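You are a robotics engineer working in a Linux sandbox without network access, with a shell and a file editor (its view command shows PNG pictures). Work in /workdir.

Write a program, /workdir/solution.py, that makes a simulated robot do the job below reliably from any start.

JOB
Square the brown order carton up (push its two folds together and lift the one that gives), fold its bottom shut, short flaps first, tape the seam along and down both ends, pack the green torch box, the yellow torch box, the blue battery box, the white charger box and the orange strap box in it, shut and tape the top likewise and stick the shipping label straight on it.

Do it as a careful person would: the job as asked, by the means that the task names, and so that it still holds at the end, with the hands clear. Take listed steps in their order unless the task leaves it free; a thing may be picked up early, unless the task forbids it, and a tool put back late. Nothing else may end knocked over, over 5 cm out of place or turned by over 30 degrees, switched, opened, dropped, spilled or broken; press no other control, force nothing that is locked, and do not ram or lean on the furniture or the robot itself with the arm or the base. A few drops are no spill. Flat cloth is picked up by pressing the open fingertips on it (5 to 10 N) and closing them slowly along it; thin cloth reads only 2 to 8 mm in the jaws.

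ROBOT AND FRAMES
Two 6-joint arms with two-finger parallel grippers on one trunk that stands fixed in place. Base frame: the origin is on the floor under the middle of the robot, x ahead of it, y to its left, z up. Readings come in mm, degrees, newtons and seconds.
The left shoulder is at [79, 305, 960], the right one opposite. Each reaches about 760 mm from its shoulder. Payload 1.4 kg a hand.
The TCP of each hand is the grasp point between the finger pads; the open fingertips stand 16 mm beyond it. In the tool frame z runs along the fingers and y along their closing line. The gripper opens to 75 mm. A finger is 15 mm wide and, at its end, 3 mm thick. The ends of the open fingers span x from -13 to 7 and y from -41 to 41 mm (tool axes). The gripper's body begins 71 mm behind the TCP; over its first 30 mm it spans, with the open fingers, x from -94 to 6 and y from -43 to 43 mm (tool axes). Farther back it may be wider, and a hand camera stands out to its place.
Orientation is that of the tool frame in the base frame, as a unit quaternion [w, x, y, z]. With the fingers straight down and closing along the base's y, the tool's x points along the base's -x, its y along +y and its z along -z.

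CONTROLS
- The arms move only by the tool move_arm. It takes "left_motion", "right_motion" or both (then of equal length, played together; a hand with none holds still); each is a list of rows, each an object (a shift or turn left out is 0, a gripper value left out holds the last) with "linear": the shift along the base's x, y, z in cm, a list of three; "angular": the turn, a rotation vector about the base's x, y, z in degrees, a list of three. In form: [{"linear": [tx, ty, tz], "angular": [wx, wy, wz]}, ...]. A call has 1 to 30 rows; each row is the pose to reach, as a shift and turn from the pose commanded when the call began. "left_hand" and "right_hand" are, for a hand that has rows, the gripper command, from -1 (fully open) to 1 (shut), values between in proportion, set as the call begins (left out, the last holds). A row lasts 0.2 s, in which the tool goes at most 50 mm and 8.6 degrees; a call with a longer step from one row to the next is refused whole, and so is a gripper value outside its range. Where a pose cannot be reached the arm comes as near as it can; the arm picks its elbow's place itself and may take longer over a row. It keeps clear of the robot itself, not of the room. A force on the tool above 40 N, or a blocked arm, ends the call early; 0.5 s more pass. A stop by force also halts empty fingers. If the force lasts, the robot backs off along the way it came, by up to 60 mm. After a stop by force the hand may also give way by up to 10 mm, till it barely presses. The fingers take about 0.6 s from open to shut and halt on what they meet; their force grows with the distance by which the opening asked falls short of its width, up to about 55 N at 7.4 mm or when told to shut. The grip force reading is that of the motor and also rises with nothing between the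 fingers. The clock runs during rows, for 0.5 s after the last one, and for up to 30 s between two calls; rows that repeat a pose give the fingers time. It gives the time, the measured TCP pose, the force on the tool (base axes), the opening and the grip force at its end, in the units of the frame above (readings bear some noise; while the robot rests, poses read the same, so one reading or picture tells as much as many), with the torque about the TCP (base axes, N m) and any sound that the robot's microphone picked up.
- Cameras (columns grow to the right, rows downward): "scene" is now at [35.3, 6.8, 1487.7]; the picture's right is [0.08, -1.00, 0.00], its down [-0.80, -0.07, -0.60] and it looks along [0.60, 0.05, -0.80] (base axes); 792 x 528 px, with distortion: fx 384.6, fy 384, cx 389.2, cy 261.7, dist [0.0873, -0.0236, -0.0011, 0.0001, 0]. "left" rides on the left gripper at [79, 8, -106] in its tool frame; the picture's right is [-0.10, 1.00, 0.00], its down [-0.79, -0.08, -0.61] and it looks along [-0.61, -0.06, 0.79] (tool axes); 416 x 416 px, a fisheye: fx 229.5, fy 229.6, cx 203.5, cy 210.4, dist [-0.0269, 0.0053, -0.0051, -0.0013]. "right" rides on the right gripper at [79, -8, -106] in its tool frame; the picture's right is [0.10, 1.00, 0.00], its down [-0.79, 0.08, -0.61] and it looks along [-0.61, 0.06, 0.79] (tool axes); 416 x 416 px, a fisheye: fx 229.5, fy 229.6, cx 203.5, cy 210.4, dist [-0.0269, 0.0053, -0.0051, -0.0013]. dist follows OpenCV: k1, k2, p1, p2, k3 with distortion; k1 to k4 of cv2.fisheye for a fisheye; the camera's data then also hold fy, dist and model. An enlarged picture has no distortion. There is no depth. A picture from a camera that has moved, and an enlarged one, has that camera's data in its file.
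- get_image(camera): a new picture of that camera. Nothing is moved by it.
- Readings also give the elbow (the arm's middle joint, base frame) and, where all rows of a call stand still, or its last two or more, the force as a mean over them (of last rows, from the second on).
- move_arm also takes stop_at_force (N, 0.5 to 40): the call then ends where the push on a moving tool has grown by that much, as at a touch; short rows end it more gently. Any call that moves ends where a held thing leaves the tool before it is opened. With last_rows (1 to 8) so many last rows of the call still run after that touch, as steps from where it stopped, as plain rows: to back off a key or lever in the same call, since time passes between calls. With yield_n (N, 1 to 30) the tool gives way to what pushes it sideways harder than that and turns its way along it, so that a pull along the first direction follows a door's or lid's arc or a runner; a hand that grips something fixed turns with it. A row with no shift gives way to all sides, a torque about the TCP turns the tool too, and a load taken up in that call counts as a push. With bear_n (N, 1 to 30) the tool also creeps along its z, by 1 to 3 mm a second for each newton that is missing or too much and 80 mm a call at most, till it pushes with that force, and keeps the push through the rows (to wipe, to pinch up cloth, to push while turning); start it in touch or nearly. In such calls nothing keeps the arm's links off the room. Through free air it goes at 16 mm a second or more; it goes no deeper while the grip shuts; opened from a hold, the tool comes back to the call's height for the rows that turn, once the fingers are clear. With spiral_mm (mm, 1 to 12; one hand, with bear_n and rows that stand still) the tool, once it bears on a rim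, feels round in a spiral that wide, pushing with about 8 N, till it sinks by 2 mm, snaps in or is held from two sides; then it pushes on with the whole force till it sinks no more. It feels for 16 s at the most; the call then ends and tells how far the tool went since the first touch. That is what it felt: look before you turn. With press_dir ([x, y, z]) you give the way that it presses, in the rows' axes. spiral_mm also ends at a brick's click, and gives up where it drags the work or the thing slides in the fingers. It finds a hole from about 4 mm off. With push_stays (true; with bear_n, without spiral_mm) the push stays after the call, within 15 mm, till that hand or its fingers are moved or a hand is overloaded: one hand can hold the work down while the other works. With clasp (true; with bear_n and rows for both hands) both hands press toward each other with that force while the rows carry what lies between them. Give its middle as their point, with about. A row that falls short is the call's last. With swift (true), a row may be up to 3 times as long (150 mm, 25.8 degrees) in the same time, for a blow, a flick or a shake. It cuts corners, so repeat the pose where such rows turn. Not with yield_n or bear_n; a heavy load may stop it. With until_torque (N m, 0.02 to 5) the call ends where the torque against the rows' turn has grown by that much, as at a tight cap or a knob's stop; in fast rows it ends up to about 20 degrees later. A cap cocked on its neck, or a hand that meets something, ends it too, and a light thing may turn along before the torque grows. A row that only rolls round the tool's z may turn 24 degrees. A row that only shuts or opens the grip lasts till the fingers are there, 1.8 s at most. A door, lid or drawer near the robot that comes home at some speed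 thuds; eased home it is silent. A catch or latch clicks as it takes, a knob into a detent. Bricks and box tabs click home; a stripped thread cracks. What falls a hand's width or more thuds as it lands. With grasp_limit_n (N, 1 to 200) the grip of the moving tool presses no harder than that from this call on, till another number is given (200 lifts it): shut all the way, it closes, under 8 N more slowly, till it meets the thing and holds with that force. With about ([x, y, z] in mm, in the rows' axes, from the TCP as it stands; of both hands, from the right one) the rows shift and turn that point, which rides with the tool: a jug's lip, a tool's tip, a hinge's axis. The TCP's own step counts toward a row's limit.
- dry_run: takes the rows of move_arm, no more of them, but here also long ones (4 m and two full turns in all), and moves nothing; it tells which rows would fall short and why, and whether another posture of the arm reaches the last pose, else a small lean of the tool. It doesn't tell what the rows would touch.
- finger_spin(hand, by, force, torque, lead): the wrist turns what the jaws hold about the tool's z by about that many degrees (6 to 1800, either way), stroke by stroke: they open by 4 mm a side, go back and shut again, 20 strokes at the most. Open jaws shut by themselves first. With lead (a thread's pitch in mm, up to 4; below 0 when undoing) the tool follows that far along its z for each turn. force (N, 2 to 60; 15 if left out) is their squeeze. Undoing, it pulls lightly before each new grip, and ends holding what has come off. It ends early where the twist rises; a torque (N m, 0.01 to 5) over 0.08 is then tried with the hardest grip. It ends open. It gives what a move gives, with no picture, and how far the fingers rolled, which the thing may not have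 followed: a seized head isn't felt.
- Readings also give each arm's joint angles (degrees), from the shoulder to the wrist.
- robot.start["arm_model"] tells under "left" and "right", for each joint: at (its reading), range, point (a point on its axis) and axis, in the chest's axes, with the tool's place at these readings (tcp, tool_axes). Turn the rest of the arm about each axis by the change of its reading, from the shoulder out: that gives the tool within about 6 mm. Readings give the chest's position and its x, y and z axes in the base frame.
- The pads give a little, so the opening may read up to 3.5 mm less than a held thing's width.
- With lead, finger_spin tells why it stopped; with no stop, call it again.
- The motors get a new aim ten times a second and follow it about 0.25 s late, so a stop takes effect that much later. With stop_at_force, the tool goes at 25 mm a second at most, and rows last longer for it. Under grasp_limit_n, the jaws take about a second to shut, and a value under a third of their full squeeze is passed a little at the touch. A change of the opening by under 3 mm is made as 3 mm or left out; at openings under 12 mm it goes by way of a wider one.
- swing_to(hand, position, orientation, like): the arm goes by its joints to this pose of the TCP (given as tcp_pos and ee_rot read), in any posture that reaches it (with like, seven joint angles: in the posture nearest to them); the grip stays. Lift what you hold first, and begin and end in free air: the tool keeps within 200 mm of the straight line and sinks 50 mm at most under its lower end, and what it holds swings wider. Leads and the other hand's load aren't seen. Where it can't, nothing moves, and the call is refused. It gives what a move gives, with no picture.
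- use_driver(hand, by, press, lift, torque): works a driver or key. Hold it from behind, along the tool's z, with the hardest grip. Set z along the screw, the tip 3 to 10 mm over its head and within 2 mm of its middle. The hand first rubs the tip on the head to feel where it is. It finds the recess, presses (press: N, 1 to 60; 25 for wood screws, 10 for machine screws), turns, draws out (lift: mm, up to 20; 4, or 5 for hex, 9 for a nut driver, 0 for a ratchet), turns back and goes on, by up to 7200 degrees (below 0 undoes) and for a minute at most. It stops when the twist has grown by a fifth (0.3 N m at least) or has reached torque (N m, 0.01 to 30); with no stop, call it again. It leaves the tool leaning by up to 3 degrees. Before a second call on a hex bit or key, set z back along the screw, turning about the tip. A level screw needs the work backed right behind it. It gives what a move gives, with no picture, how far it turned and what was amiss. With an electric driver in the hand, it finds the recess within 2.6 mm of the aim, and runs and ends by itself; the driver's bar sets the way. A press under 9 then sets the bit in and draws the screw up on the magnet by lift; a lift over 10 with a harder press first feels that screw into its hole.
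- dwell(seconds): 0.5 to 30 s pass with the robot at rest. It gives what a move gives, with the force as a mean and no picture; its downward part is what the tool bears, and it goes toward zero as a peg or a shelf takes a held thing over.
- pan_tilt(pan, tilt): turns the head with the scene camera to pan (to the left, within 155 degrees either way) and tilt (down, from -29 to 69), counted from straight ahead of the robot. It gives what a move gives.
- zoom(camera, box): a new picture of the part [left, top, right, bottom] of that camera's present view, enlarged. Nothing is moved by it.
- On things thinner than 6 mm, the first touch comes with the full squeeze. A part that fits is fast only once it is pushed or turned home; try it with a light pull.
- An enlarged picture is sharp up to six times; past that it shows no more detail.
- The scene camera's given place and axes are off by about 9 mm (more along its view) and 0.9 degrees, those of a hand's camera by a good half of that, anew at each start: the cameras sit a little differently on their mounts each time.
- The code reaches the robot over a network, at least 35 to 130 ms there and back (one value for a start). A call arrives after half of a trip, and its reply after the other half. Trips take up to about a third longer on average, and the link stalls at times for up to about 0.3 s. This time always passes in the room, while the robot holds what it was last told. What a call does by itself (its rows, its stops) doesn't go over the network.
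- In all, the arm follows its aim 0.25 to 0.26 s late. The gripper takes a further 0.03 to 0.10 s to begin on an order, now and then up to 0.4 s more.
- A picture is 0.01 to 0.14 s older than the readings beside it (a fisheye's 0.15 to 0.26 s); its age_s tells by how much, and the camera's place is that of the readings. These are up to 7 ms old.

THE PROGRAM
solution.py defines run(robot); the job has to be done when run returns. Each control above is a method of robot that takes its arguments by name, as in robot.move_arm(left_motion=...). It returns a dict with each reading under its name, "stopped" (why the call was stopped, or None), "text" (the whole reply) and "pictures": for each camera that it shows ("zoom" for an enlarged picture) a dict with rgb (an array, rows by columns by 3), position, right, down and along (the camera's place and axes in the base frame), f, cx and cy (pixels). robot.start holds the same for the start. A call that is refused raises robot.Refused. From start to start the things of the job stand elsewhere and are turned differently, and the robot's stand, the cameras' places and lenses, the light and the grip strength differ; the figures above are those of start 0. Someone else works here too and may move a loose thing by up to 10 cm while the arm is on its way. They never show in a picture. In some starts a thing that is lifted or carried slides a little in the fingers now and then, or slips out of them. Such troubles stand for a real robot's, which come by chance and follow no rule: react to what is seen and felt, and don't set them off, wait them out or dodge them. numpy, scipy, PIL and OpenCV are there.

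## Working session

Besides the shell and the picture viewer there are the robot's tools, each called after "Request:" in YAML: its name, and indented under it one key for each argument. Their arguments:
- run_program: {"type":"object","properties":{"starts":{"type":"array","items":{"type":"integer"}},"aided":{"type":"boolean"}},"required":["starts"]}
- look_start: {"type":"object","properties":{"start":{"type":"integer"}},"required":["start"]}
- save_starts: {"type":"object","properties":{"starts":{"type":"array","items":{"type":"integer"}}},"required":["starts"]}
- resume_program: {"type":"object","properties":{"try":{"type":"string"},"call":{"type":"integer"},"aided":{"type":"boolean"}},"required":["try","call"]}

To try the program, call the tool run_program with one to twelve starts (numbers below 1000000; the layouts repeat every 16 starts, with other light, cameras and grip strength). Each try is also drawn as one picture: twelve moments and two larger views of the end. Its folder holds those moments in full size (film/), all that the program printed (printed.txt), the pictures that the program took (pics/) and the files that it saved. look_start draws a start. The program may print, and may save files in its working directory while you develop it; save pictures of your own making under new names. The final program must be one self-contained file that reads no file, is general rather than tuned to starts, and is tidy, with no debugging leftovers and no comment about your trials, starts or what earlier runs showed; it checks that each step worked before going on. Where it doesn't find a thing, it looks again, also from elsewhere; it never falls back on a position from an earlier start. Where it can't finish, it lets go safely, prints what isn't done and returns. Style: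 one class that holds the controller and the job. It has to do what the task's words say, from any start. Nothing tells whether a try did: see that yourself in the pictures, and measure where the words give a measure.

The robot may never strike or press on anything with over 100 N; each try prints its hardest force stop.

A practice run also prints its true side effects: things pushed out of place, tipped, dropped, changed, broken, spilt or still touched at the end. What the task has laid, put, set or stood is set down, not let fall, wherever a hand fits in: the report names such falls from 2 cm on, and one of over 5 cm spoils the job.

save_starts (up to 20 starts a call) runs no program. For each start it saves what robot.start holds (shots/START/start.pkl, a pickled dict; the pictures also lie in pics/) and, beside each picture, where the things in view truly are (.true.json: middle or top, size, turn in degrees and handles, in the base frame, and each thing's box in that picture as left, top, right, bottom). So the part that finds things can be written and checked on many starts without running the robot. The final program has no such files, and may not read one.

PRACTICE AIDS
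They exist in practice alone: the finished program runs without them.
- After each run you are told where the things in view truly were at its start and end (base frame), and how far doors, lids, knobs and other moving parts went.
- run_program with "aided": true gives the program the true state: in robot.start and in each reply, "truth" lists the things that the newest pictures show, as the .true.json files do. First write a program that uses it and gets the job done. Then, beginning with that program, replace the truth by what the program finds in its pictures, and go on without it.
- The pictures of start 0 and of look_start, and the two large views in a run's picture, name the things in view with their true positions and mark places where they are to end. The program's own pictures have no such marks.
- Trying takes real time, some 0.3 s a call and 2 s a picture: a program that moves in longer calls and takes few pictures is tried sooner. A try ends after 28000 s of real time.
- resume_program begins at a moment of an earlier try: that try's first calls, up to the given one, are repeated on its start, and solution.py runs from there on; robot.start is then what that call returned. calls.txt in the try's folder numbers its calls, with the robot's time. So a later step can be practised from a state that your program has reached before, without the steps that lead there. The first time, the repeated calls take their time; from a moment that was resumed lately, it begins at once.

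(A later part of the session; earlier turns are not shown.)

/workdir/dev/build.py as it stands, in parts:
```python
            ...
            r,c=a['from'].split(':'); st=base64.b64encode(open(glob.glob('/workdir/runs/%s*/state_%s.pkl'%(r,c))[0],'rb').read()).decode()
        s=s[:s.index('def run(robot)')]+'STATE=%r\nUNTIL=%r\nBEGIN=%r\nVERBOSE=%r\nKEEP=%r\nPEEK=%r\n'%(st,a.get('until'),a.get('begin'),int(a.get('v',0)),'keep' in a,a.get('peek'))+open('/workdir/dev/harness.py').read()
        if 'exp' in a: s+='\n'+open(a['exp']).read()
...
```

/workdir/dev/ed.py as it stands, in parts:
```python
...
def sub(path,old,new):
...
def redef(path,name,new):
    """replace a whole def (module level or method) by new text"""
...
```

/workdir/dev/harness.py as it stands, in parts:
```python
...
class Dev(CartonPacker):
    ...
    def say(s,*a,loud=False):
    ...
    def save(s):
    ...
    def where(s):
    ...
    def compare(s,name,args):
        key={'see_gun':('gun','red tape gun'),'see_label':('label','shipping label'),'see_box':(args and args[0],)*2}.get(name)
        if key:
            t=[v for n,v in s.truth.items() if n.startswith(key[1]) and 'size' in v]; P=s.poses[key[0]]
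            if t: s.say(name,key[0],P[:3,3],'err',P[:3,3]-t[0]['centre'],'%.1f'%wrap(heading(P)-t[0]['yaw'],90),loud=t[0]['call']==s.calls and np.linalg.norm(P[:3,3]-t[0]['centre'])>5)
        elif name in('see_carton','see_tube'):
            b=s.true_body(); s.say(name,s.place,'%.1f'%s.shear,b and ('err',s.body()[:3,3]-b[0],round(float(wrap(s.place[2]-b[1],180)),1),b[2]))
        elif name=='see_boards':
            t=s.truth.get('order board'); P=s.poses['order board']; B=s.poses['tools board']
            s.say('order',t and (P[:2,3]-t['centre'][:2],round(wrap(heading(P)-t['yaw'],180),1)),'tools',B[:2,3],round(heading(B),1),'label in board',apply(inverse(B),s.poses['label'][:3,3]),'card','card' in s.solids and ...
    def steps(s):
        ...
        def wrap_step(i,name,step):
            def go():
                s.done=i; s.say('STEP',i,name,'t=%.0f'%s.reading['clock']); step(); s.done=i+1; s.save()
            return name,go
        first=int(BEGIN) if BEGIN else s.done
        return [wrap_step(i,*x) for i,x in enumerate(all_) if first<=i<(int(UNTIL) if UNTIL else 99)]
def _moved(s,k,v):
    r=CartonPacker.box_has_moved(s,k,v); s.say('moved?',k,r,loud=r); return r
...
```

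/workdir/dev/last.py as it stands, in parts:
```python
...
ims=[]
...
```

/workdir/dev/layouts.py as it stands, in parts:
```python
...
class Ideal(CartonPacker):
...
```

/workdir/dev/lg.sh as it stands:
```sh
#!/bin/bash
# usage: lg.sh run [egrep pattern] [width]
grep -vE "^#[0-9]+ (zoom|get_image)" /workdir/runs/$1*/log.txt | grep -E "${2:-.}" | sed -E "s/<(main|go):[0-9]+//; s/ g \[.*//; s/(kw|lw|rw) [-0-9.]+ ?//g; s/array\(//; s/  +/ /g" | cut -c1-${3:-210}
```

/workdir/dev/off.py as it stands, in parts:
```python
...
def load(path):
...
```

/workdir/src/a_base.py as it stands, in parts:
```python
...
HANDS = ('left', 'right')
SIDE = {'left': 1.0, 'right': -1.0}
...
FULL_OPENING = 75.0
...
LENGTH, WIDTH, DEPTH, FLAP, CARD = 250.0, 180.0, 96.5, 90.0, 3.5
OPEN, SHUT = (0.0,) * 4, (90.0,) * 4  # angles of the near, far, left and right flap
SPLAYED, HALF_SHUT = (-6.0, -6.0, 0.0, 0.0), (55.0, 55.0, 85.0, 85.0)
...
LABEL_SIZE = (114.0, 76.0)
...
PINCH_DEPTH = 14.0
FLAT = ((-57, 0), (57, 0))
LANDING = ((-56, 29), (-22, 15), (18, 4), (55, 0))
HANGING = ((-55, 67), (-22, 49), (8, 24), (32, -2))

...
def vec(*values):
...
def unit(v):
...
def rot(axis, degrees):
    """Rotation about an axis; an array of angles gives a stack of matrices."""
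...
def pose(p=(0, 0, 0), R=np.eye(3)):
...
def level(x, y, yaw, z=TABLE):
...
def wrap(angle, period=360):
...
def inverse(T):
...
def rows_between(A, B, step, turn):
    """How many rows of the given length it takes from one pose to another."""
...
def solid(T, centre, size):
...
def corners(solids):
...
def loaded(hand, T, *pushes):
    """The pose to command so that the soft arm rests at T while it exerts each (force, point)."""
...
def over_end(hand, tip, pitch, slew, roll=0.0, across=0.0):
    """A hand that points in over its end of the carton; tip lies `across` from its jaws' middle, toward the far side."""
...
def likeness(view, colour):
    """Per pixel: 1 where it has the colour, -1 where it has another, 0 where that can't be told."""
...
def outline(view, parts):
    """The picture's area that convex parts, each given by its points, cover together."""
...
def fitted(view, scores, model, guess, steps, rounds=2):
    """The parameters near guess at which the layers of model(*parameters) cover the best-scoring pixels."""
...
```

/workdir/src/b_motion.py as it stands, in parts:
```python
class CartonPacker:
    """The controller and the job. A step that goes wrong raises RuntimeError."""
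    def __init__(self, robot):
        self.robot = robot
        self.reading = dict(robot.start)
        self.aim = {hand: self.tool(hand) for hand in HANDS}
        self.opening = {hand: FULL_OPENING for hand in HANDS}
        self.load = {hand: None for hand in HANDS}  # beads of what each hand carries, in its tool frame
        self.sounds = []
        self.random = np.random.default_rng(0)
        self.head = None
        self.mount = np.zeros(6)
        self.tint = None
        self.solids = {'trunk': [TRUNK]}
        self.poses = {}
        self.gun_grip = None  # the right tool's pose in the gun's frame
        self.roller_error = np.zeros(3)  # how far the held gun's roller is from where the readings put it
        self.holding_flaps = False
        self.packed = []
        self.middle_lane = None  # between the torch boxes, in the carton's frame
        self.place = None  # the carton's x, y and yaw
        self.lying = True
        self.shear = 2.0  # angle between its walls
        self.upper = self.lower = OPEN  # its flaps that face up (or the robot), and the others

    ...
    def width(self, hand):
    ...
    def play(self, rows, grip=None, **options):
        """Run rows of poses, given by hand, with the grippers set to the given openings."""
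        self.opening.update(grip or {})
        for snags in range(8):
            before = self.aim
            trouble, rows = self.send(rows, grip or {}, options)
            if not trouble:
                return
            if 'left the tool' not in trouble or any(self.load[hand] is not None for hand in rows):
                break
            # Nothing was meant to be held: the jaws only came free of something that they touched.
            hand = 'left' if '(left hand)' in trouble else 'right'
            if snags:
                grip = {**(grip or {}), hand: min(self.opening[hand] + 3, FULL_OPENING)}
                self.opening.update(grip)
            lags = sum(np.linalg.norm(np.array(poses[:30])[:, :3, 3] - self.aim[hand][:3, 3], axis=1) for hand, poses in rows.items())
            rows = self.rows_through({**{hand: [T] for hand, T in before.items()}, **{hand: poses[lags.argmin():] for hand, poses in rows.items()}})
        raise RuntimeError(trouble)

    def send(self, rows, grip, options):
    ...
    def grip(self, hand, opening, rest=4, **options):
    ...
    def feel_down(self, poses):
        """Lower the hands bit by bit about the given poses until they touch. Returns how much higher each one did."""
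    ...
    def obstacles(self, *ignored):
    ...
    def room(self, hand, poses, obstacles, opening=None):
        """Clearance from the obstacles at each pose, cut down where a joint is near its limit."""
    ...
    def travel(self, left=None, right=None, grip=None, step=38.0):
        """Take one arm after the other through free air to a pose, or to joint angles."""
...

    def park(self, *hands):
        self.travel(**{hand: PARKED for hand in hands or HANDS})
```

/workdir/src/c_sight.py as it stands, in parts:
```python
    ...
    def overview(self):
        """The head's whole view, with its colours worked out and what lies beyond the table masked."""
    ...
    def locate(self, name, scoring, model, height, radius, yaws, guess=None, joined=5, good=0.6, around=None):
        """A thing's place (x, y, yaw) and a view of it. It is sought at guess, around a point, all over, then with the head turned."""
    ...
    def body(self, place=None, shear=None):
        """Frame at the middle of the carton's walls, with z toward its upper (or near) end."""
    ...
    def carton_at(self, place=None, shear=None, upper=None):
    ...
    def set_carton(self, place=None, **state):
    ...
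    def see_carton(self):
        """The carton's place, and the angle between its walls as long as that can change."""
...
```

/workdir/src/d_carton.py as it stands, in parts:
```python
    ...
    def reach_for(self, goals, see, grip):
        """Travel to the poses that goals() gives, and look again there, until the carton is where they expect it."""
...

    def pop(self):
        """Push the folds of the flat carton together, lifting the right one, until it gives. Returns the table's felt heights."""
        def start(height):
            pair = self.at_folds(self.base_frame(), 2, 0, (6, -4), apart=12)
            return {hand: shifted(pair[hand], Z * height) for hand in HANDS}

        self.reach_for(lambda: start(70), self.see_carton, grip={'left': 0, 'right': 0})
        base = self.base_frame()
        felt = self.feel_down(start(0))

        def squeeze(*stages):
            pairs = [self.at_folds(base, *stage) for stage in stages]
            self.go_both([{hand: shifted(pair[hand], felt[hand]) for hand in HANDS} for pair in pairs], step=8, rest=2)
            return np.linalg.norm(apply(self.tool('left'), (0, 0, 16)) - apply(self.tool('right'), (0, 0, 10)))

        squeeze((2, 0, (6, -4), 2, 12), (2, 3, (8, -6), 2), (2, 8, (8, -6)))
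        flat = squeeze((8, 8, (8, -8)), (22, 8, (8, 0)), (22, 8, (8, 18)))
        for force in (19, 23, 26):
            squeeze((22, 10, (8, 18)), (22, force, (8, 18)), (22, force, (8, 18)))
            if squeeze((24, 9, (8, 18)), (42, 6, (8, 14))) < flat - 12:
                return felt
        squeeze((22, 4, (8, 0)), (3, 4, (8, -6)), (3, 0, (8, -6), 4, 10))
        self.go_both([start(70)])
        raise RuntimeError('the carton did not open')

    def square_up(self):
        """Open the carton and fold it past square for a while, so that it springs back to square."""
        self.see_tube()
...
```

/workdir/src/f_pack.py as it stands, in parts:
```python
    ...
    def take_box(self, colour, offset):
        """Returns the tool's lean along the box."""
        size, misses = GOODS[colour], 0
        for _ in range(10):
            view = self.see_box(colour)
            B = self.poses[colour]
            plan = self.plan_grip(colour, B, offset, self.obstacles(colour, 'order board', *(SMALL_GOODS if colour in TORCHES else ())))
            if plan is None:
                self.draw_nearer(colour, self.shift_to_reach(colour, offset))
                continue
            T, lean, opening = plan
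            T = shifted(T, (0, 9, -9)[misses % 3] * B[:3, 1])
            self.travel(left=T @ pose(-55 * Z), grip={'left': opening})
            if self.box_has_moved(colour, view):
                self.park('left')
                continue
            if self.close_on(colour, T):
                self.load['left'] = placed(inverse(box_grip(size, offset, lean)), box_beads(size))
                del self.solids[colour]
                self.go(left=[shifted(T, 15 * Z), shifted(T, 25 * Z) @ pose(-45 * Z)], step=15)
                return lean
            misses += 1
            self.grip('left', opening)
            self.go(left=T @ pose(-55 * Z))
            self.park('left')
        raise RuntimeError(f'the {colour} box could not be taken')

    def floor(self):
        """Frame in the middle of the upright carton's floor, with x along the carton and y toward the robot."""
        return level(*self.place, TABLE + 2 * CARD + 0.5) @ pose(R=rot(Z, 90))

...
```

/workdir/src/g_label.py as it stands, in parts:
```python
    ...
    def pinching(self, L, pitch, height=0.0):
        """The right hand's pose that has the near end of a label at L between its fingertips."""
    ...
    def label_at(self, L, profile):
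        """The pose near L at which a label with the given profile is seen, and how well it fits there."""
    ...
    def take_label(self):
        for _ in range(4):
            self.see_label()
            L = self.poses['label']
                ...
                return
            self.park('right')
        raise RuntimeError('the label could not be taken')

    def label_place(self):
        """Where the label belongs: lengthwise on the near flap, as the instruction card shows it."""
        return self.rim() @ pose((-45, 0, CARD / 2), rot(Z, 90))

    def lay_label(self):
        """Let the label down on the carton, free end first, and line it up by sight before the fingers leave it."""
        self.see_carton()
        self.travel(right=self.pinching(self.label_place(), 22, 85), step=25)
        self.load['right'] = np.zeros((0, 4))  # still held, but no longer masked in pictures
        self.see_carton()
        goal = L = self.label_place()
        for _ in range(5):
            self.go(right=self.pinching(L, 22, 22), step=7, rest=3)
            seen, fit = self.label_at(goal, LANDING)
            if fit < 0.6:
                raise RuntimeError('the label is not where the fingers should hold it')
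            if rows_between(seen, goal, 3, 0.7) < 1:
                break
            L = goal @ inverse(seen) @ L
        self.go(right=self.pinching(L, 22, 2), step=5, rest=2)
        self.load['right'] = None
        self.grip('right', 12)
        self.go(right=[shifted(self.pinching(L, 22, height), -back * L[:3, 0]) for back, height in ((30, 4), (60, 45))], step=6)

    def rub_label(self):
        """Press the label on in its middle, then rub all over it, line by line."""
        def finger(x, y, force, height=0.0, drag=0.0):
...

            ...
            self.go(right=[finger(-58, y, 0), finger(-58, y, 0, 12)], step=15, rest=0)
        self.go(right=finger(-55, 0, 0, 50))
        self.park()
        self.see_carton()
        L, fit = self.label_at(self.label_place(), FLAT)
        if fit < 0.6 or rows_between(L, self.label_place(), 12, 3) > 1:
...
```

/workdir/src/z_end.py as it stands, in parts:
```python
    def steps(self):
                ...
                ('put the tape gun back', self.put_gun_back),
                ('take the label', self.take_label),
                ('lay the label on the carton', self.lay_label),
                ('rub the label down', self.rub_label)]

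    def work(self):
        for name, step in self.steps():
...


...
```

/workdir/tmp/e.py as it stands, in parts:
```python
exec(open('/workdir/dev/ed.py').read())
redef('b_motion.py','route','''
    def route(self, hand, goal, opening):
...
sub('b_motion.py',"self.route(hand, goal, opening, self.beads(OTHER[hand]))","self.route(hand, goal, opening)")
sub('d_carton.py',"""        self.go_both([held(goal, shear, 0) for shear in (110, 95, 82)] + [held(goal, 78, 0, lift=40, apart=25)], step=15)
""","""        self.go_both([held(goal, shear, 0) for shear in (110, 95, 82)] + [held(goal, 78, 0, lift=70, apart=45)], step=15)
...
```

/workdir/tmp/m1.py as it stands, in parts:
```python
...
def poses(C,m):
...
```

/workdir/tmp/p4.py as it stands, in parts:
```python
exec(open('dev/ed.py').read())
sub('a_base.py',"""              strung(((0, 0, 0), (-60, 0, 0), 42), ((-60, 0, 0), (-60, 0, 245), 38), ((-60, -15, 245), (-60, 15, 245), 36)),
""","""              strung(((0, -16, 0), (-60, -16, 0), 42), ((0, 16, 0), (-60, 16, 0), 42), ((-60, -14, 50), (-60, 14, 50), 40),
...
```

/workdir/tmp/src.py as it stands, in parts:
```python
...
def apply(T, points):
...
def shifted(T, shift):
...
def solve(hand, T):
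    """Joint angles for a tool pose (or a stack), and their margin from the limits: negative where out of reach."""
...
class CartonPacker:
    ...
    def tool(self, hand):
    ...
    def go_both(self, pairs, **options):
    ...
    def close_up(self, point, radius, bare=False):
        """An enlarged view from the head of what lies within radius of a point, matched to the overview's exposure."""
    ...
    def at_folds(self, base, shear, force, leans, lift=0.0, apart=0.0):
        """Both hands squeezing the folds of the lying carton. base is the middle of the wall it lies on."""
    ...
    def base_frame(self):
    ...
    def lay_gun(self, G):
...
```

```bash
cd /workdir && ls *.md *.txt dev/*.md dev/*.txt 2>/dev/null; grep -E "squeeze" runs/115*/log.txt | sed -E "s/<main:[0-9]+//; s/squeeze:[0-9]+//; s/ w .*//; s/  +/ /g" | cut -c1-120; for r in 073 075 076; do echo $r; grep -E "squeeze:[0-9]+<pop" runs/$r*/log.txt | grep " r p"| sed -E "s/squeeze:[0-9]+<pop:[0-9]+//; s/ w .*//; s/  +/ /g" | cut -c1-120; done
```

```text
#63 l p [427.5 354.9 757.3] lag [ -4.1 -35.2 -1. ] F [-2.5 6.8 1.7]
#63 r p [499.1 -55.6 818.1] lag [-4.3 50.2 2.5] F [-0.1 -8.5 0.6]
#64 l p [427.4 353.8 757.3] lag [ -4.5 -54.4 3.1] F [-1.5 9.7 2.9]
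#64 r p [498.6 -53.7 817.8] lag [-9.2 76.1 4.8] F [ 2. -9.2 0.8]
#66 l p [427.3 356.7 757.1] lag [ -3.4 -25.9 -2. ] F [-0.8 5.7 4.2]
#66 r p [497.4 -44.9 863.6] lag [-9.3 55.8 3.6] F [ 3.5 -7.6 1.9]
#67 l p [427.5 354.1 757.2] lag [ -4.8 -62.3 5. ] F [-2.8 11.7 2.1]
#67 r p [498.8 -52.2 818.5] lag [-12. 84.9 5. ] F [ 1.8 -11.8 1.6]
#69 l p [427.1 357.1 757.2] lag [ -3.1 -26.3 -2.1] F [-2. 5.6 1.5]
#69 r p [495.9 -45.1 862.6] lag [-7.8 56. 4.6] F [ 1.8 -7.2 1. ]
#70 l p [427.6 353.8 757.5] lag [ -5.4 -69.4 6.6] F [-2.7 12. 0.4]
#70 r p [498.3 -50.9 817.7] lag [-14.2 93.9 7.1] F [ 3. -12.2 1.3]
#72 l p [427.3 356.6 757.2] lag [ -3.4 -25.9 -2.1] F [-1.8 4.1 2.3]
#72 r p [493. -27.1 865.3] lag [-5. 37. 2.] F [ 2.9 -4. 1.3]
073
runs/073_start9/log.txt:#53 r p [ 417. -181.3 757.8] lag [ 1.7 33.2 7.4] F [-0.6 -6. 0.7]
runs/073_start9/log.txt:#54 r p [ 416.2 -172.9 818.7] lag [ 8.6 47.3 0. ] F [ 0.2 -9.3 0.4]
runs/073_start9/log.txt:#55 r p [ 416.2 -171.3 818. ] lag [11.6 82. 3.5] F [ 1. -13.2 2.3]
runs/073_start9/log.txt:#56 r p [ 416.5 -164.8 818.2] lag [12. 99.5 7. ] F [ 2.7 -14.2 3. ]
runs/073_start9/log.txt:#57 r p [ 416.6 -163.1 820.4] lag [ 11.4 121.9 9.8] F [ 2.1 -18.2 5.5]
runs/073_start9/log.txt:#58 r p [ 416.8 -161.1 822.4] lag [ 9.5 143.7 14.2] F [ -0.1 -23.2 6.5]
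runs/073_start9/log.txt:#59 r p [ 419.3 -154.3 850.1] lag [ 0.8 28.6 1.7] F [-0.4 -5. 0.3]
075
#62 r p [ 413.1 -179.7 758. ] lag [ 1.4 34.2 7.8] F [-0.3 -6.4 1.1]
#63 r p [ 413. -172. 813.6] lag [ 9.5 49. -0.3] F [-0.2 -8.3 0.8]
#64 r p [ 412.5 -170.2 812.4] lag [13.3 83.7 3.9] F [ -0.8 -14.5 1.6]
#65 r p [ 412.2 -165.5 811.4] lag [ 14.4 103.1 8.7] F [ 0.8 -16.6 3.3]
#66 r p [ 412.6 -163.8 812.4] lag [ 13.7 125.6 12.9] F [ -0.2 -20.3 4. ]
#67 r p [ 412.7 -162. 813.7] lag [ 12.1 147.7 18.2] F [ -1.1 -22.9 5.7]
076
#62 r p [ 412.8 -180.2 757.8] lag [ 2. 34.5 7.9] F [-1.2 -6.6 0.8]
#63 r p [ 413.5 -172.5 812.9] lag [ 9.3 49.4 0.3] F [ 0. -8.1 0.7]
#64 r p [ 413.1 -164.8 812.5] lag [ 13.7 108.3 8.6] F [ -0.2 -17.6 2.3]
#65 r p [ 412.8 -143.9 860.8] lag [ 4.9 40. 0.5] F [-0.9 -5. 0.8]
```

```bash
cd /workdir; cat > tmp/p2.py <<'EOF'
exec(open('dev/layouts.py').read())
# joint deflections of the hard squeezes that were / were not blocked
for name,s,F,ok in (('S2',2,17,'ok'),('S2',2,19,'BLOCK'),('S0',0,19,'ok'),('S3',3,19,'ok'),('S1',1,19,'ok'),('S9',9,26,'ok')):
    c=Ideal(s); b=c.base_frame(); a=c.at_folds(b,22,0.001,(8,18)); p=c.at_folds(b,22,F,(8,18))
    print(name,F,ok,*[(solve(h,p[h])[0]-solve(h,a[h])[0]).round(1) for h in HANDS[::-1]],(p['right']-a['right'])[:3,3].round())
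EOF
python3 tmp/p2.py
```

```text
S2 17 ok [  5.7   0.1  -1.2  -9.2 -15.9   4.5] [  4.5   0.6   0.6   1.9 -17.1   4.7] [-21. 111.   6.]
S2 19 BLOCK [  6.4   0.1  -1.3 -10.3 -17.8   5. ] [  5.    0.6   0.6   2.  -19.2   5.3] [-25. 124.   8.]
S0 19 ok [  5.   -0.3  -2.2 -15.4 -15.9   5. ] [  6.4   0.9   1.    4.1 -19.1   5.3] [ 32. 119.  13.]
S3 19 ok [  6.3   0.2  -1.2  -9.3 -18.    5. ] [  6.3   0.4   0.1  -0.5 -19.1   5.3] [ -1. 123.   5.]
S1 19 ok [  5.2  -0.1  -1.7 -12.  -17.3   5. ] [  4.2   0.3   0.1  -0.1 -19.2   5.3] [ -2. 114.   7.]
S9 26 ok [  6.6  -0.1  -2.3 -15.3 -24.    6.8] [  6.   -0.2  -0.8  -4.  -26.1   7.2] [  8. 148.  16.]
```

```bash
cd /workdir && cat > dev/e63.py <<'EOF'
def main(c):
    base=c.base_frame(); a=c.at_folds(base,22,8,(8,18)); felt={h:c.aim[h][:3,3]-a[h][:3,3] for h in HANDS}
    def squeeze(*stages):
        pairs=[c.at_folds(base,*s) for s in stages]
        c.go_both([{h:shifted(p[h],felt[h]) for h in HANDS} for p in pairs],step=8,rest=2)
        d=np.linalg.norm(apply(c.tool('left'), (0, 0, 16)) - apply(c.tool('right'), (0, 0, 10)))
        c.close_up(base[:3,3],330); t=c.truth['carton left wall']; c.say(stages[-1],round(d,1),t['now'],t['call']==c.calls,t['centre'],loud=True); return t['now']
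    squeeze((22,8,(25,18)))
    for f in (10,12,14,16,17.5):
        if squeeze((22, f, (25, 18)), (22, f, (25, 18)))>5: break
    squeeze((24, 9, (25, 18)), (42, 6, (16, 14)))
EOF
python3 dev/build.py exp=dev/e63.py from=102_start2:62
```

```text
(no output)
```

Request:
resume_program:
  try: "102_start2"
  call: 62
  aided: true

```text
start 2: the program ran to its end; ended at 101 s after 13 calls; force stops 0; side effects: od carton left is still touched; picture: runs/117_start2/film.png
truly, at the start (base frame, mm): green torch box middle [382.0, 493.0, 776.0], turned 100.0 degrees; brown order carton inside top [408.0, 226.0, 833.0], turned -80.0 degrees; yellow torch box middle [471.0, 509.0, 776.0], turned 100.0 degrees; blue battery box middle [559.0, 472.0, 759.0], turned 100.0 degrees; white charger box middle [540.0, 575.0, 765.0], turned 100.0 degrees; orange strap box middle [618.0, 536.0, 760.0], turned 100.0 degrees; shipping label middle [568.0, -322.0, 823.0], turned -95.0 degrees; brown order carton back bottom flap middle [388.0, 40.0, 752.0], turned to 0.0 degrees (shut 90.0, open 0.0); brown order carton front bottom flap middle [357.0, 217.0, 742.0], turned to 0.0 degrees (shut 90.0, open 0.0); brown order carton back wall middle [480.0, 56.0, 752.0], turned to 178.0 degrees (shut 90.0, open 0.0); brown order carton left bottom flap middle [355.0, 252.0, 749.0], turned to 0.0 degrees (shut 90.0, open 0.0); brown order carton left wall middle [443.0, 268.0, 749.0], turned to 2.0 degrees (shut 90.0, open 0.0); brown order carton back top flap middle [573.0, 72.0, 752.0], turned to 0.0 degrees (shut 90.0, open 0.0); red tape gun middle [515.0, -161.0, 777.0], turned -5.0 degrees; brown order carton front top flap middle [542.0, 249.0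, 742.0], turned to 0.0 degrees (shut 90.0, open 0.0); order board middle [500.0, 515.0, 744.0], turned 100.0 degrees
truly, at the end (base frame, mm): brown order carton middle [451.0, 231.0, 742.0], turned -80.0 degrees; green torch box middle [383.0, 499.0, 776.0], turned 100.0 degrees; brown order carton inside top [410.0, 223.0, 833.0], turned -80.0 degrees; yellow torch box middle [471.0, 512.0, 776.0], turned 100.0 degrees; blue battery box middle [559.0, 472.0, 759.0], turned 100.0 degrees; white charger box middle [540.0, 575.0, 765.0], turned 100.0 degrees; orange strap box middle [619.0, 536.0, 760.0], turned 100.0 degrees; shipping label middle [568.0, -322.0, 823.0], turned -95.0 degrees; brown order carton left wall middle [445.0, 266.0, 749.0], turned to 2.0 degrees (shut 90.0, open 0.0); brown order carton back wall middle [484.0, 54.0, 752.0], turned to 178.0 degrees (shut 90.0, open 0.0); brown order carton left top flap middle [533.0, 282.0, 749.0], turned to 0.1 degrees (shut 90.0, open 0.0); brown order carton left bottom flap middle [357.0, 249.0, 749.0], turned to 0.0 degrees (shut 90.0, open 0.0); brown order carton back bottom flap middle [392.0, 37.0, 752.0], turned to 0.2 degrees (shut 90.0, open 0.0); brown order carton back top flap middle [576.0, 71.0, 752.0], turned to 0.2 degrees (shut 90.0, open 0.0); brown order carton front top flap middle [544.0, 248.0, 742.0], turned to 0.1 degrees (shut 90.0, open 0.0); brown order carton front bottom flap middle [359.0, 214.0, 742.0], turned to 0.3 degrees (shut 90.0, open 0.0)
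truly, parts that move: brown order carton back bottom flap turns from 90 (shut) to 0 (open) degrees: 0 at the start, 0 to 0.2 on the way, 0.2 at the end; brown order carton front bottom flap turns from 90 (shut) to 0 (open) degrees: 0 at the start, 0 to 0.3 on the way, 0.3 at the end; brown order carton back wall turns from 90 (shut) to 0 (open) degrees: 178 at the start, 178 to 178 on the way, 178 at the end; brown order carton left bottom flap turns from 90 (shut) to 0 (open) degrees: 0 at the start, 0 to 0 on the way, 0 at the end; brown order carton left wall turns from 90 (shut) to 0 (open) degrees: 2 at the start, 2 to 2 on the way, 2 at the end; brown order carton back top flap turns from 90 (shut) to 0 (open) degrees: 0 at the start, 0 to 0.2 on the way, 0.2 at the end; brown order carton front top flap turns from 90 (shut) to 0 (open) degrees: 0 at the start, 0 to 0.1 on the way, 0.1 at the end; brown order carton right wall turns from 90 (shut) to 0 (open) degrees: 2 at the start, 2 to 2 on the way, 2 at the end
#64 (22, 8, (25, 18)) 422.9 2.0 True [445.0, 267.0, 764.0]
#66 (22, 10, (25, 18)) 421.5 2.0 True [444.0, 267.0, 764.0]
#68 (22, 12, (25, 18)) 419.3 2.0 True [445.0, 267.0, 763.0]
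#70 (22, 14, (25, 18)) 417.8 2.0 True [445.0, 267.0, 763.0]
#72 (22, 16, (25, 18)) 416.2 2.0 True [445.0, 267.0, 763.0]
#73 ! squeeze:1975<main:1980 ['stopped in row 5 (right hand): the arm was blocked; the commanded pose is now the measured one']
#73 FAILED RuntimeError('stopped in row 5 (right hand): the arm was blocked; the commanded pose is now the measured one') play:652<play:1884<go:686<go_both:689<squeeze:1975<main:1980
#73 END step 2 t=98 cpu=1
```

```bash
cd /workdir && cat > dev/e63.py <<'EOF'
def main(c):
    base=c.base_frame(); a=c.at_folds(base,22,8,(8,18)); felt={h:c.aim[h][:3,3]-a[h][:3,3] for h in HANDS}
    def squeeze(*stages):
        pairs=[c.at_folds(base,*s) for s in stages]
        c.go_both([{h:shifted(p[h],felt[h]) for h in HANDS} for p in pairs],step=8,rest=3)
        d=np.linalg.norm(apply(c.tool('left'), (0, 0, 16)) - apply(c.tool('right'), (0, 0, 10)))
        c.close_up(base[:3,3],330); t=c.truth['carton left wall']; c.say('Q',stages[-1],round(d,1),t['now'],t['call']==c.calls,t['centre'],loud=t['now']>2.1); return t['now']
    for f in (9,11,13,15,17):
        for ll,rl in ((8,18),(8,30),(18,30),(18,18),(18,5),(8,5),(-4,5),(-4,18),(-4,30)):
            if squeeze((22,8,(ll,rl)),(22, f, (ll, rl)))>5 or squeeze((22,8,(ll,rl)),(40,8,(ll,rl)),(40, f, (ll, rl)))>5:
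                squeeze((22,4,(8,10)),(10,2,(8,0)),(3,0,(8,-6),4,10)); return
EOF
python3 dev/build.py exp=dev/e63.py from=102_start1:63
```

```text
(no output)
```

Request:
resume_program:
  try: "102_start1"
  call: 63
  aided: true

```text
start 1: the program ran to its end; ended at 170 s after 52 calls; force stops 0; side effects: none; picture: runs/118_start1/film.png
truly, at the start (base frame, mm): brown order carton middle [391.0, 179.0, 742.0], turned -83.0 degrees; green torch box middle [487.0, 437.0, 776.0], turned 117.0 degrees; brown order carton inside top [349.0, 174.0, 833.0], turned -83.0 degrees; yellow torch box middle [567.0, 478.0, 776.0], turned 117.0 degrees; blue battery box middle [662.0, 467.0, 759.0], turned 117.0 degrees; white charger box middle [616.0, 560.0, 765.0], turned 117.0 degrees; orange strap box middle [702.0, 545.0, 760.0], turned 117.0 degrees; shipping label middle [542.0, -360.0, 823.0], turned -85.0 degrees; brown order carton back bottom flap middle [321.0, -11.0, 752.0], turned to 0.0 degrees (shut 90.0, open 0.0); brown order carton front bottom flap middle [298.0, 167.0, 742.0], turned to 0.0 degrees (shut 90.0, open 0.0); brown order carton back wall middle [414.0, 1.0, 752.0], turned to 178.0 degrees (shut 90.0, open 0.0); brown order carton left bottom flap middle [297.0, 202.0, 749.0], turned to 0.0 degrees (shut 90.0, open 0.0); brown order carton left wall middle [386.0, 214.0, 749.0], turned to 2.0 degrees (shut 90.0, open 0.0); brown order carton back top flap middle [507.0, 13.0, 752.0], turned to 0.0 degrees (shut 90.0, open 0.0); brown order carton left top flap middle [476.0, 226.0, 749.0], turned to 0.0 degrees (shut 90.0, open 0.0); brown order carton front top flap middle [484.0, 191.0, 742.0],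 turned to 0.0 degrees (shut 90.0, open 0.0)
truly, at the end (base frame, mm): brown order carton middle [391.0, 179.0, 742.0], turned -82.0 degrees; green torch box middle [487.0, 437.0, 776.0], turned 117.0 degrees; brown order carton inside top [350.0, 173.0, 833.0], turned -82.0 degrees; yellow torch box middle [567.0, 478.0, 776.0], turned 117.0 degrees; blue battery box middle [662.0, 467.0, 759.0], turned 117.0 degrees; white charger box middle [616.0, 560.0, 765.0], turned 117.0 degrees; orange strap box middle [702.0, 545.0, 760.0], turned 117.0 degrees; shipping label middle [542.0, -360.0, 823.0], turned -85.0 degrees; brown order carton left wall middle [386.0, 214.0, 753.0], turned to 4.4 degrees (shut 90.0, open 0.0); brown order carton right wall middle [422.0, -34.0, 749.0], turned to 4.4 degrees (shut 90.0, open 0.0); brown order carton left top flap middle [475.0, 227.0, 752.0], turned to 0.0 degrees (shut 90.0, open 0.0); brown order carton left bottom flap middle [297.0, 201.0, 752.0], turned to 0.0 degrees (shut 90.0, open 0.0); brown order carton right bottom flap middle [333.0, -46.0, 749.0], turned to -0.0 degrees (shut 90.0, open 0.0); brown order carton back wall middle [417.0, 1.0, 759.0], turned to 175.6 degrees (shut 90.0, open 0.0); packing tools board middle [471.0, -296.0, 744.0], turned -85.0 degrees; brown order carton front top flap middle [484.0, 192.0, 742.0], turned to 0.3 degrees (shut 90.0, open 0.0)
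truly, parts that move: brown order carton back bottom flap turns from 90 (shut) to 0 (open) degrees: 0 at the start, 0 to 0 on the way, 0 at the end; brown order carton front bottom flap turns from 90 (shut) to 0 (open) degrees: 0 at the start, 0 to 0 on the way, 0 at the end; brown order carton back wall turns from 90 (shut) to 0 (open) degrees: 178 at the start, 169.5 to 178 on the way, 175.6 at the end; brown order carton left bottom flap turns from 90 (shut) to 0 (open) degrees: 0 at the start, 0 to 0 on the way, 0 at the end; brown order carton left wall turns from 90 (shut) to 0 (open) degrees: 2 at the start, 2 to 10.5 on the way, 4.4 at the end; brown order carton back top flap turns from 90 (shut) to 0 (open) degrees: 0 at the start, 0 to 0 on the way, 0 at the end; brown order carton left top flap turns from 90 (shut) to 0 (open) degrees: 0 at the start, 0 to 0 on the way, 0 at the end; brown order carton front top flap turns from 90 (shut) to 0 (open) degrees: 0 at the start, 0 to 0.3 on the way, 0.3 at the end
#75 Q (40, 9, (18, 30)) 421.1 2.2 True [387.0, 217.0, 770.0]
#77 Q (22, 9, (18, 18)) 419.9 2.2 True [386.0, 215.0, 760.0]
#79 Q (40, 9, (18, 18)) 420.5 2.2 True [386.0, 217.0, 769.0]
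#81 Q (22, 9, (18, 5)) 420.3 2.2 True [386.0, 214.0, 759.0]
#83 Q (40, 9, (18, 5)) 420.8 2.2 True [385.0, 218.0, 768.0]
#85 Q (22, 9, (8, 5)) 422.7 2.2 True [386.0, 215.0, 760.0]
#87 Q (40, 9, (8, 5)) 423.1 2.3 True [386.0, 217.0, 768.0]
#89 Q (22, 9, (-4, 5)) 425.2 2.3 True [386.0, 215.0, 760.0]
#91 Q (40, 9, (-4, 5)) 425.7 2.3 True [386.0, 217.0, 768.0]
#93 Q (22, 9, (-4, 18)) 424.6 2.3 True [387.0, 215.0, 760.0]
#95 Q (40, 9, (-4, 18)) 425.4 2.3 True [387.0, 217.0, 769.0]
#97 Q (22, 9, (-4, 30)) 424.8 2.3 True [388.0, 214.0, 760.0]
#99 Q (40, 9, (-4, 30)) 425.3 2.4 True [388.0, 217.0, 770.0]
#101 Q (22, 11, (8, 18)) 420.8 2.4 True [387.0, 214.0, 760.0]
#103 Q (40, 11, (8, 18)) 421.4 2.5 True [387.0, 217.0, 769.0]
#105 Q (22, 11, (8, 30)) 420.7 2.5 True [388.0, 214.0, 760.0]
#107 Q (40, 11, (8, 30)) 421.6 2.5 True [387.0, 217.0, 770.0]
#109 Q (22, 11, (18, 30)) 418.0 2.6 True [387.0, 217.0, 761.0]
#111 Q (40, 11, (18, 30)) 418.2 10.5 True [386.0, 221.0, 778.0]
#113 Q (3, 0, (8, -6), 4, 10) 460.6 4.4 True [386.0, 214.0, 753.0]
#113 END step 2 t=167 cpu=2
```

```bash
cd /workdir && cat dev/ed.py && cat > tmp/ed1.py <<'EOF'
exec(open('/workdir/dev/ed.py').read())
redef('d_carton.py','pop','''    def pop(self):
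        """Push the folds of the flat carton together, lifting the right one, until it gives. Returns the table's felt heights."""
        def start(height):
            pair = self.at_folds(self.base_frame(), 2, 0, (6, -4), apart=12)
            return {hand: shifted(pair[hand], Z * height) for hand in HANDS}

        def squeeze(base, *stages, rest=2):
            pairs = [self.at_folds(base, *stage) for stage in stages]
            self.go_both([{hand: shifted(pair[hand], felt[hand]) for hand in HANDS} for pair in pairs], step=8, rest=rest)
            return np.linalg.norm(apply(self.tool('left'), (0, 0, 16)) - apply(self.tool('right'), (0, 0, 10)))

        self.reach_for(lambda: start(70), self.see_carton, grip={'left': 0, 'right': 0})
        base, leans = self.base_frame(), (8, 18)
        felt = self.feel_down(start(0))
        squeeze(base, (2, 0, (6, -4), 2, 12), (2, 3, (8, -6), 2), (2, 8, (8, -6)))
        squeeze(base, (8, 8, (8, -8)), (22, 8, (8, 0)), (22, 8, leans), (22, 8, leans, 10))
        base = level(385, base[1, 3], 0)  # near the robot, the arms can push harder
        self.set_carton((385, base[1, 3] - WIDTH / 2, 0))
        flat = squeeze(base, (22, 8, leans, 10), (22, 8, leans))
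        for force, rest in ((19, 8), (21, 14), (22, 20), (22, 20), (22, 20), (22, 20)):
            squeeze(base, (22, 10, leans), (22, force, leans), rest=rest)
            if squeeze(base, (24, 10, leans), (42, 8, (8, 14)), rest=6) < flat - 12:
                return felt
        squeeze(base, (22, 4, (8, 0)), (3, 4, (8, -6)), (3, 0, (8, -6), 4, 10))
        self.go_both([start(70)])
        raise RuntimeError('the carton did not open')
''')
redef('c_sight.py','see_carton','''    def see_carton(self, with_shear=False):
        """The carton's place, and the angle between its walls as long as that can change."""
        def model(x, y, yaw, shear=self.shear):
            return [corners(self.carton_at((x, y, yaw), shear))]

        def scoring(view):
            flaps = [solid(self.rim(), (15, 0, 55), (WIDTH + 50, LENGTH + 50, 110))] if self.upper == HALF_SHUT else []
            contents = [solid(self.rim(), (0, 0, -35), (WIDTH, LENGTH - 40, 0))] if self.packed else []
            if self.packed and self.upper == SHUT:
                contents = [solid(self.label_place(), (0, 0, 0), (LABEL_SIZE[0] + 50, LABEL_SIZE[1] + 40, 0))]
            score = likeness(view, 'brown') * (outline(view, corners(flaps)) == 0)
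            score = np.where(outline(view, corners(self.solids['card'])) > 0, score.clip(-1, 0), score)
            return [np.where(outline(view, corners(contents)) > 0, score.clip(0), score)]

        (x, y, yaw), view = self.locate('carton', scoring, model, self.body((0, 0, 0))[2, 3], 260, range(-45, 46, 15), self.place,
                                        good=0.3 if self.upper == HALF_SHUT else 0.55)
        place = vec(x, y, wrap(yaw, 180))
        if with_shear or self.shear > 45 and self.upper == self.lower == OPEN:
            *place, self.shear = fitted(view, scoring(view), model, vec(*place, self.shear), (5, 5, 2, 4))
        self.set_carton(place)
        return view
''')
sub('a_base.py',"FLAT = ((-57, 0), (57, 0))\n","FLAT = ((-57, 0), (57, 0))\nLANDED = ((-57, 9), (-35, 3), (-5, 0), (57, 0))\n")
redef('g_label.py','label_place','''    def label_place(self):
        """Where the label belongs: lengthwise on the near flap, as the instruction card shows it."""
        return self.rim() @ pose((-45, 45 * np.cos(np.radians(self.shear)), CARD / 2), rot(Z, 90))
''')
redef('g_label.py','lay_label','''    def lay_label(self):
        """Let the label down on the carton, free end first, and line it up by sight before the fingers leave it."""
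        self.see_carton(with_shear=True)
        self.take_label()
        self.see_carton()
        self.travel(right=self.pinching(self.label_place(), 22, 85), step=25)
        self.load['right'] = np.zeros((0, 4))  # still held, but no longer masked in pictures
        self.see_carton()
        goal = L = self.label_place()
        for height, profile, shift, turn in ((22, LANDING, 6, 3), (3, LANDED, 3, 0.6)):
            for _ in range(4):
                self.go(right=self.pinching(L, 22, height), step=6, rest=3)
                seen, fit = self.label_at(goal, profile)
                if fit < 0.6:
                    raise RuntimeError('the label is not where the fingers should hold it')
                if rows_between(seen, goal, shift, turn) < 1:
                    break
                L = goal @ inverse(seen) @ L
        self.load['right'] = None
        self.grip('right', 12)
        self.go(right=[shifted(self.pinching(L, 22, height), -back * L[:3, 0]) for back, height in ((30, 4), (60, 45))], step=6)
''')
sub('g_label.py','''        self.park('right')
        self.see_carton()
        L, fit = self.label_at(self.label_place(), FLAT)
        if fit < 0.6:
            raise RuntimeError('the label does not lie on the carton')
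        self.travel(right=finger(0, 0, 0, 30), grip={'right': 0})
''','''        def pin(height, force=0.0):
            tip = apply(self.rim(), (0, 108, CARD / 2 + height))
            return loaded('left', over_end('left', tip, 40, 0), (-force * Z, tip))

        self.park('right')
        self.reach_for(lambda: {'left': pin(30)}, self.see_carton, grip={'left': 0})
        self.go(left=[pin(0), pin(0, 9)], step=10)
        self.see_carton()
        L, fit = self.label_at(self.label_place(), FLAT)
        if fit < 0.6:
            raise RuntimeError('the label does not lie on the carton')
        self.travel(right=finger(0, 0, 0, 30), grip={'right': 0})
''')
sub('g_label.py','''        self.go(right=finger(-55, 0, 0, 50))
        self.park()
        self.see_carton()
''','''        self.go([pin(0), pin(40)], finger(-55, 0, 0, 50), step=15)
        self.park()
        self.see_carton(with_shear=True)
''')
sub('b_motion.py','''            if 'left the tool' not in trouble or any(self.load[hand] is not None for hand in rows):
                break
            # Nothing was meant to be held: the jaws only came free of something that they touched.
            hand = 'left' if '(left hand)' in trouble else 'right'
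''','''            hand = 'left' if '(left hand)' in trouble else 'right'
            if 'left the tool' not in trouble:
                break
            if self.load[hand] is not None:
                self.load[hand] = None
                break
            # Nothing was meant to be held: the jaws only came free of something that they touched.
''')
sub('b_motion.py','''    def park(self, *hands):
''','''    def back_off(self, hand):
        """Stop pushing, and leave what the hand is near by the straight way that gains the most room."""
        T = self.tool(hand)
        directions = (Z, -T[:3, 2], Z - T[:3, 2], Z + SIDE[hand] * Y, Z - X, Z - SIDE[hand] * Y, SIDE[hand] * Y)
        ways = np.array([[shifted(T, distance * unit(direction)) for distance in (0, 10, 25, 45, 70, 100)] for direction in directions])
        rooms = np.minimum(self.room(hand, ways, self.obstacles()), 30)
        best = rooms.sum(1).argmax()
        self.go(**{hand: list(ways[best, :rooms[best].argmax() + 1])}, step=12)

    def park(self, *hands):
''')
sub('f_pack.py','''                del self.solids[colour]
                self.go(left=[shifted(T, 15 * Z)''','''                self.box_taken_at = self.tool('left')
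                del self.solids[colour]
                self.go(left=[shifted(T, 15 * Z)''')
sub('f_pack.py','''    def floor(self):
''','''    def put_box_back(self):
        T = self.box_taken_at
        self.travel(left=shifted(T, 25 * Z) @ pose(-45 * Z), step=28)
        self.go(left=[shifted(T, 15 * Z), T], step=10, rest=3)
        self.load['left'] = None
        self.grip('left', min(self.width('left') + 16, FULL_OPENING))
        self.go(left=T @ pose(-55 * Z))

    def floor(self):
''')
sub('b_motion.py',"        self.packed = []\n","        self.box_taken_at = None  # the left tool's pose there\n        self.packed = []\n")
s=open('/workdir/src/z_end.py').read()
s=s.replace("                ('take the label', self.take_label),\n","")
s=s[:s.index('    def work(self):')]+'''    def let_go(self):
        """Take the hands off, put down what they still hold and park them. A hand that holds untaped flaps shut stays."""
        hands = ('right',) if self.holding_flaps else HANDS
        for hand in hands:
            self.back_off(hand)
        if self.load['left'] is not None:
            self.put_box_back()
        if self.load['right'] is not None and 'gun' not in self.solids:
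            self.lay_gun(self.poses['gun'])
        self.park(*hands)

    def succeeds(self, name, step, tries=4):
        for attempt in range(tries):
            try:
                if attempt:
                    self.let_go()
                    self.overview()
                step()
                return True
            except RuntimeError as trouble:
                print(f'Trouble in trying to {name}: {trouble}')
        return False

    def work(self):
        steps = self.steps()
        for index, (name, step) in enumerate(steps):
            if not self.succeeds(name, step):
                self.holding_flaps = False
                self.succeeds('let go', self.let_go)
                print('Not done:', '; '.join(name for name, _ in steps[index:]))
                return
        print('The carton is packed, taped and labelled.')


def run(robot):
    CartonPacker(robot).work()
'''
open('/workdir/src/z_end.py','w').write(s)
s=open('/workdir/dev/harness.py').read()
s=s.replace("""                s.done=i; s.say('STEP',i,name,'t=%.0f'%s.reading['clock']); step(); s.done=i+1; s.save()
""","""                s.done=i; s.say('STEP',i,name,'t=%.0f'%s.reading['clock'])
                try: step()
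                except RuntimeError as e: s.say('Trouble',repr(e)[12:],'<'.join('%s:%d'%(f.name,f.lineno) for f in traceback.extract_tb(e.__traceback__)[:0:-1] if f.name not in('play','go','wrapped','go_both','<lambda>')),loud=True); raise
                s.done=i+1; s.save()
""")
open('/workdir/dev/harness.py','w').write(s)
EOF
python3 tmp/ed1.py && grep -n "across, along" -A2 src/a_base.py | head -4 && python3 dev/build.py from=102_start3:427 begin=15 keep
```

```text
import re,sys
def sub(path,old,new):
    p='/workdir/src/'+path; s=open(p).read(); assert s.count(old)==1,(s.count(old),old[:60]); open(p,'w').write(s.replace(old,new))
def redef(path,name,new):
    """replace a whole def (module level or method) by new text"""
    p='/workdir/src/'+path; s=open(p).read(); m=re.search(r'^( *)def %s\(.*?(?=^\1(?:def |class |# -|[A-Z_]+ = )|^(?:def |class |# -)|\Z)'%name,s,re.S|re.M); assert m,name
    tail='\n\n' if m.group(1) else '\n\n\n'
    open(p,'w').write(s[:m.start()]+(new.strip('\n')+tail if new else '')+s[m.end():])
280:    across, along = WIDTH / 2 * np.sin(np.radians(shear)), WIDTH / 2 * np.cos(np.radians(shear))
281:    walls = ((level(-across, along, 180, 0), LENGTH, DEPTH), (level(across, -along, 0, 0), LENGTH, DEPTH),
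282-             (level(0, LENGTH / 2, shear, 0), WIDTH, DEPTH - 8), (level(0, -LENGTH / 2, shear + 180, 0), WIDTH, DEPTH - 8))
283-    solids = []
```

Request:
resume_program:
  try: "102_start3"
  call: 427
  aided: true

```text
start 3: the program ran to its end; ended at 983 s after 62 calls; force stops 0; side effects: none; picture: runs/119_start3/film.png
truly, at the start (base frame, mm): green torch box middle [641.0, 411.0, 776.0], turned -104.0 degrees; brown order carton inside top [487.0, 130.0, 833.0], turned -90.0 degrees; yellow torch box middle [554.0, 433.0, 776.0], turned -104.0 degrees; blue battery box middle [489.0, 503.0, 759.0], turned -104.0 degrees; white charger box middle [464.0, 402.0, 765.0], turned -104.0 degrees; orange strap box middle [409.0, 469.0, 760.0], turned -104.0 degrees; shipping label middle [625.0, -410.0, 823.0], turned -90.0 degrees; brown order carton back bottom flap middle [436.0, -50.0, 752.0], turned to 0.0 degrees (shut 90.0, open 0.0); brown order carton right bottom flap middle [440.0, -85.0, 745.0], turned to -0.0 degrees (shut 90.0, open 0.0); brown order carton front bottom flap middle [436.0, 130.0, 742.0], turned to 0.0 degrees (shut 90.0, open 0.0); brown order carton left bottom flap middle [440.0, 165.0, 749.0], turned to 0.0 degrees (shut 90.0, open 0.0); brown order carton back wall middle [529.0, -50.0, 752.0], turned to 178.0 degrees (shut 90.0, open 0.0); brown order carton left wall middle [529.0, 165.0, 749.0], turned to 2.0 degrees (shut 90.0, open 0.0); brown order carton back top flap middle [623.0, -50.0, 752.0], turned to 0.0 degrees (shut 90.0, open 0.0); order board middle [525.0, 440.0, 744.0], turned -104.0 degrees; brown order carton left top flap middle [619.0, 165.0, 749.0], turned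 to 0.0 degrees (shut 90.0, open 0.0)
truly, at the end (base frame, mm): brown order carton middle [532.0, -9.0, 790.0], turned -96.0 degrees; green torch box middle [501.0, -15.0, 775.0], turned -97.0 degrees; brown order carton inside top [441.0, 1.0, 748.0], turned -96.0 degrees; yellow torch box middle [380.0, 0.0, 775.0], turned -97.0 degrees; blue battery box middle [432.0, -57.0, 758.0], turned 86.0 degrees; white charger box middle [456.0, 28.0, 764.0], turned 85.0 degrees; orange strap box middle [431.0, -56.0, 781.0], turned 87.0 degrees; shipping label middle [400.0, -2.0, 840.0], turned -5.0 degrees
truly, parts that move: brown order carton back bottom flap turns from 90 (shut) to 0 (open) degrees: 0 at the start, 0 to 90.3 on the way, 90 at the end; brown order carton right bottom flap turns from 90 (shut) to 0 (open) degrees: -0 at the start, -0 to 99.1 on the way, 89.7 at the end; brown order carton front bottom flap turns from 90 (shut) to 0 (open) degrees: 0 at the start, 0 to 90.3 on the way, 90 at the end; brown order carton left bottom flap turns from 90 (shut) to 0 (open) degrees: 0 at the start, 0 to 90 on the way, 89.7 at the end; brown order carton back wall turns from 90 (shut) to 0 (open) degrees: 178 at the start, 46.3 to 178 on the way, 92.1 at the end; brown order carton left wall turns from 90 (shut) to 0 (open) degrees: 2 at the start, 2 to 133.7 on the way, 87.9 at the end; brown order carton back top flap turns from 90 (shut) to 0 (open) degrees: 0 at the start, -14 to 90.3 on the way, 90.2 at the end; brown order carton left top flap turns from 90 (shut) to 0 (open) degrees: 0 at the start, 0 to 90 on the way, 90 at the end
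The carton is packed, taped and labelled.
#489 END step 17 t=983 cpu=4
```

```bash
cd /workdir && bash dev/lg.sh 119 "label_at|see_carton|Trouble|STEP" 170; python3 dev/last.py 119 1
```

```text
#427 STEP 15 lay the label on the carton t=852
#428 see_carton [444.1 -5.4 -4.8] 92.0 ('err', [ 0.3, -5.4, 0. ]), 0.2, 0)
#436 label_at [ 556.9 -417.1 863. ] -7.2 fit 0.52 ([561.0, -413.0, 883.0], -94.0, 44) None
#437 see_carton [444.3 -5.4 -4.8] 92.0 ('err', [ 0.4, -5.4, 0. ]), 0.2, 0)
#439 see_carton [444.3 -6. -4.8] 92.0 ('err', [ 0.5, -6. , 0. ]), 0.2, 0)
#441 label_at [399.6 -13.9 840. ] 79.4 fit 0.86 ([403.0, -13.0, 851.0], -8.0, 6) ([443.8, -0. , 790. ]), -5.0)
#443 label_at [400.9 -5.2 840. ] 85.3 fit 0.87 ([404.0, -5.0, 851.0], -2.0, 6) ([445.7, 1.4, 790. ]), -4.0)
#445 label_at [406.3 -6. 840. ] 88.5 fit 0.85 ([405.0, -3.0, 848.0], -2.0, 3) ([445.7, 1.4, 790. ]), -4.0)
#447 label_at [401.6 -3.8 840. ] 86.2 fit 0.93 ([401.0, -1.0, 847.0], -5.0, 1) ([442. , 1.6, 790. ]), -6.0)
#449 label_at [401.2 -3.4 840. ] 84.9 fit 0.93 ([400.0, -1.0, 847.0], -6.0, 1) ([441. , 0.6, 790. ]), -6.0)
#451 STEP 16 rub the label down t=888
#454 see_carton [441.8 -3.1 -6.2] 92.0 ('err', [ 0.8, -3.7, 0. ]), -0.2, 0)
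#456 see_carton [441.8 -3.2 -6.2] 92.0 ('err', [ 0.8, -3.7, 0. ]), -0.2, 0)
#457 label_at [400.4 -3.3 840. ] 84.5 fit 0.97 ([400.0, -2.0, 840.0], -5.0, 0) ([441. , 0.6, 790. ]), -6.0)
#488 see_carton [441.7 -4. -6.4] 92.2 ('err', [ 0.7, -4.6, 0. ]), -0.4, 0)
#489 label_at [400.4 -3.1 840. ] 84.6 fit 0.96 ([400.0, -2.0, 840.0], -5.0, 0) ([441. , 0.6, 790. ]), -6.0)
```

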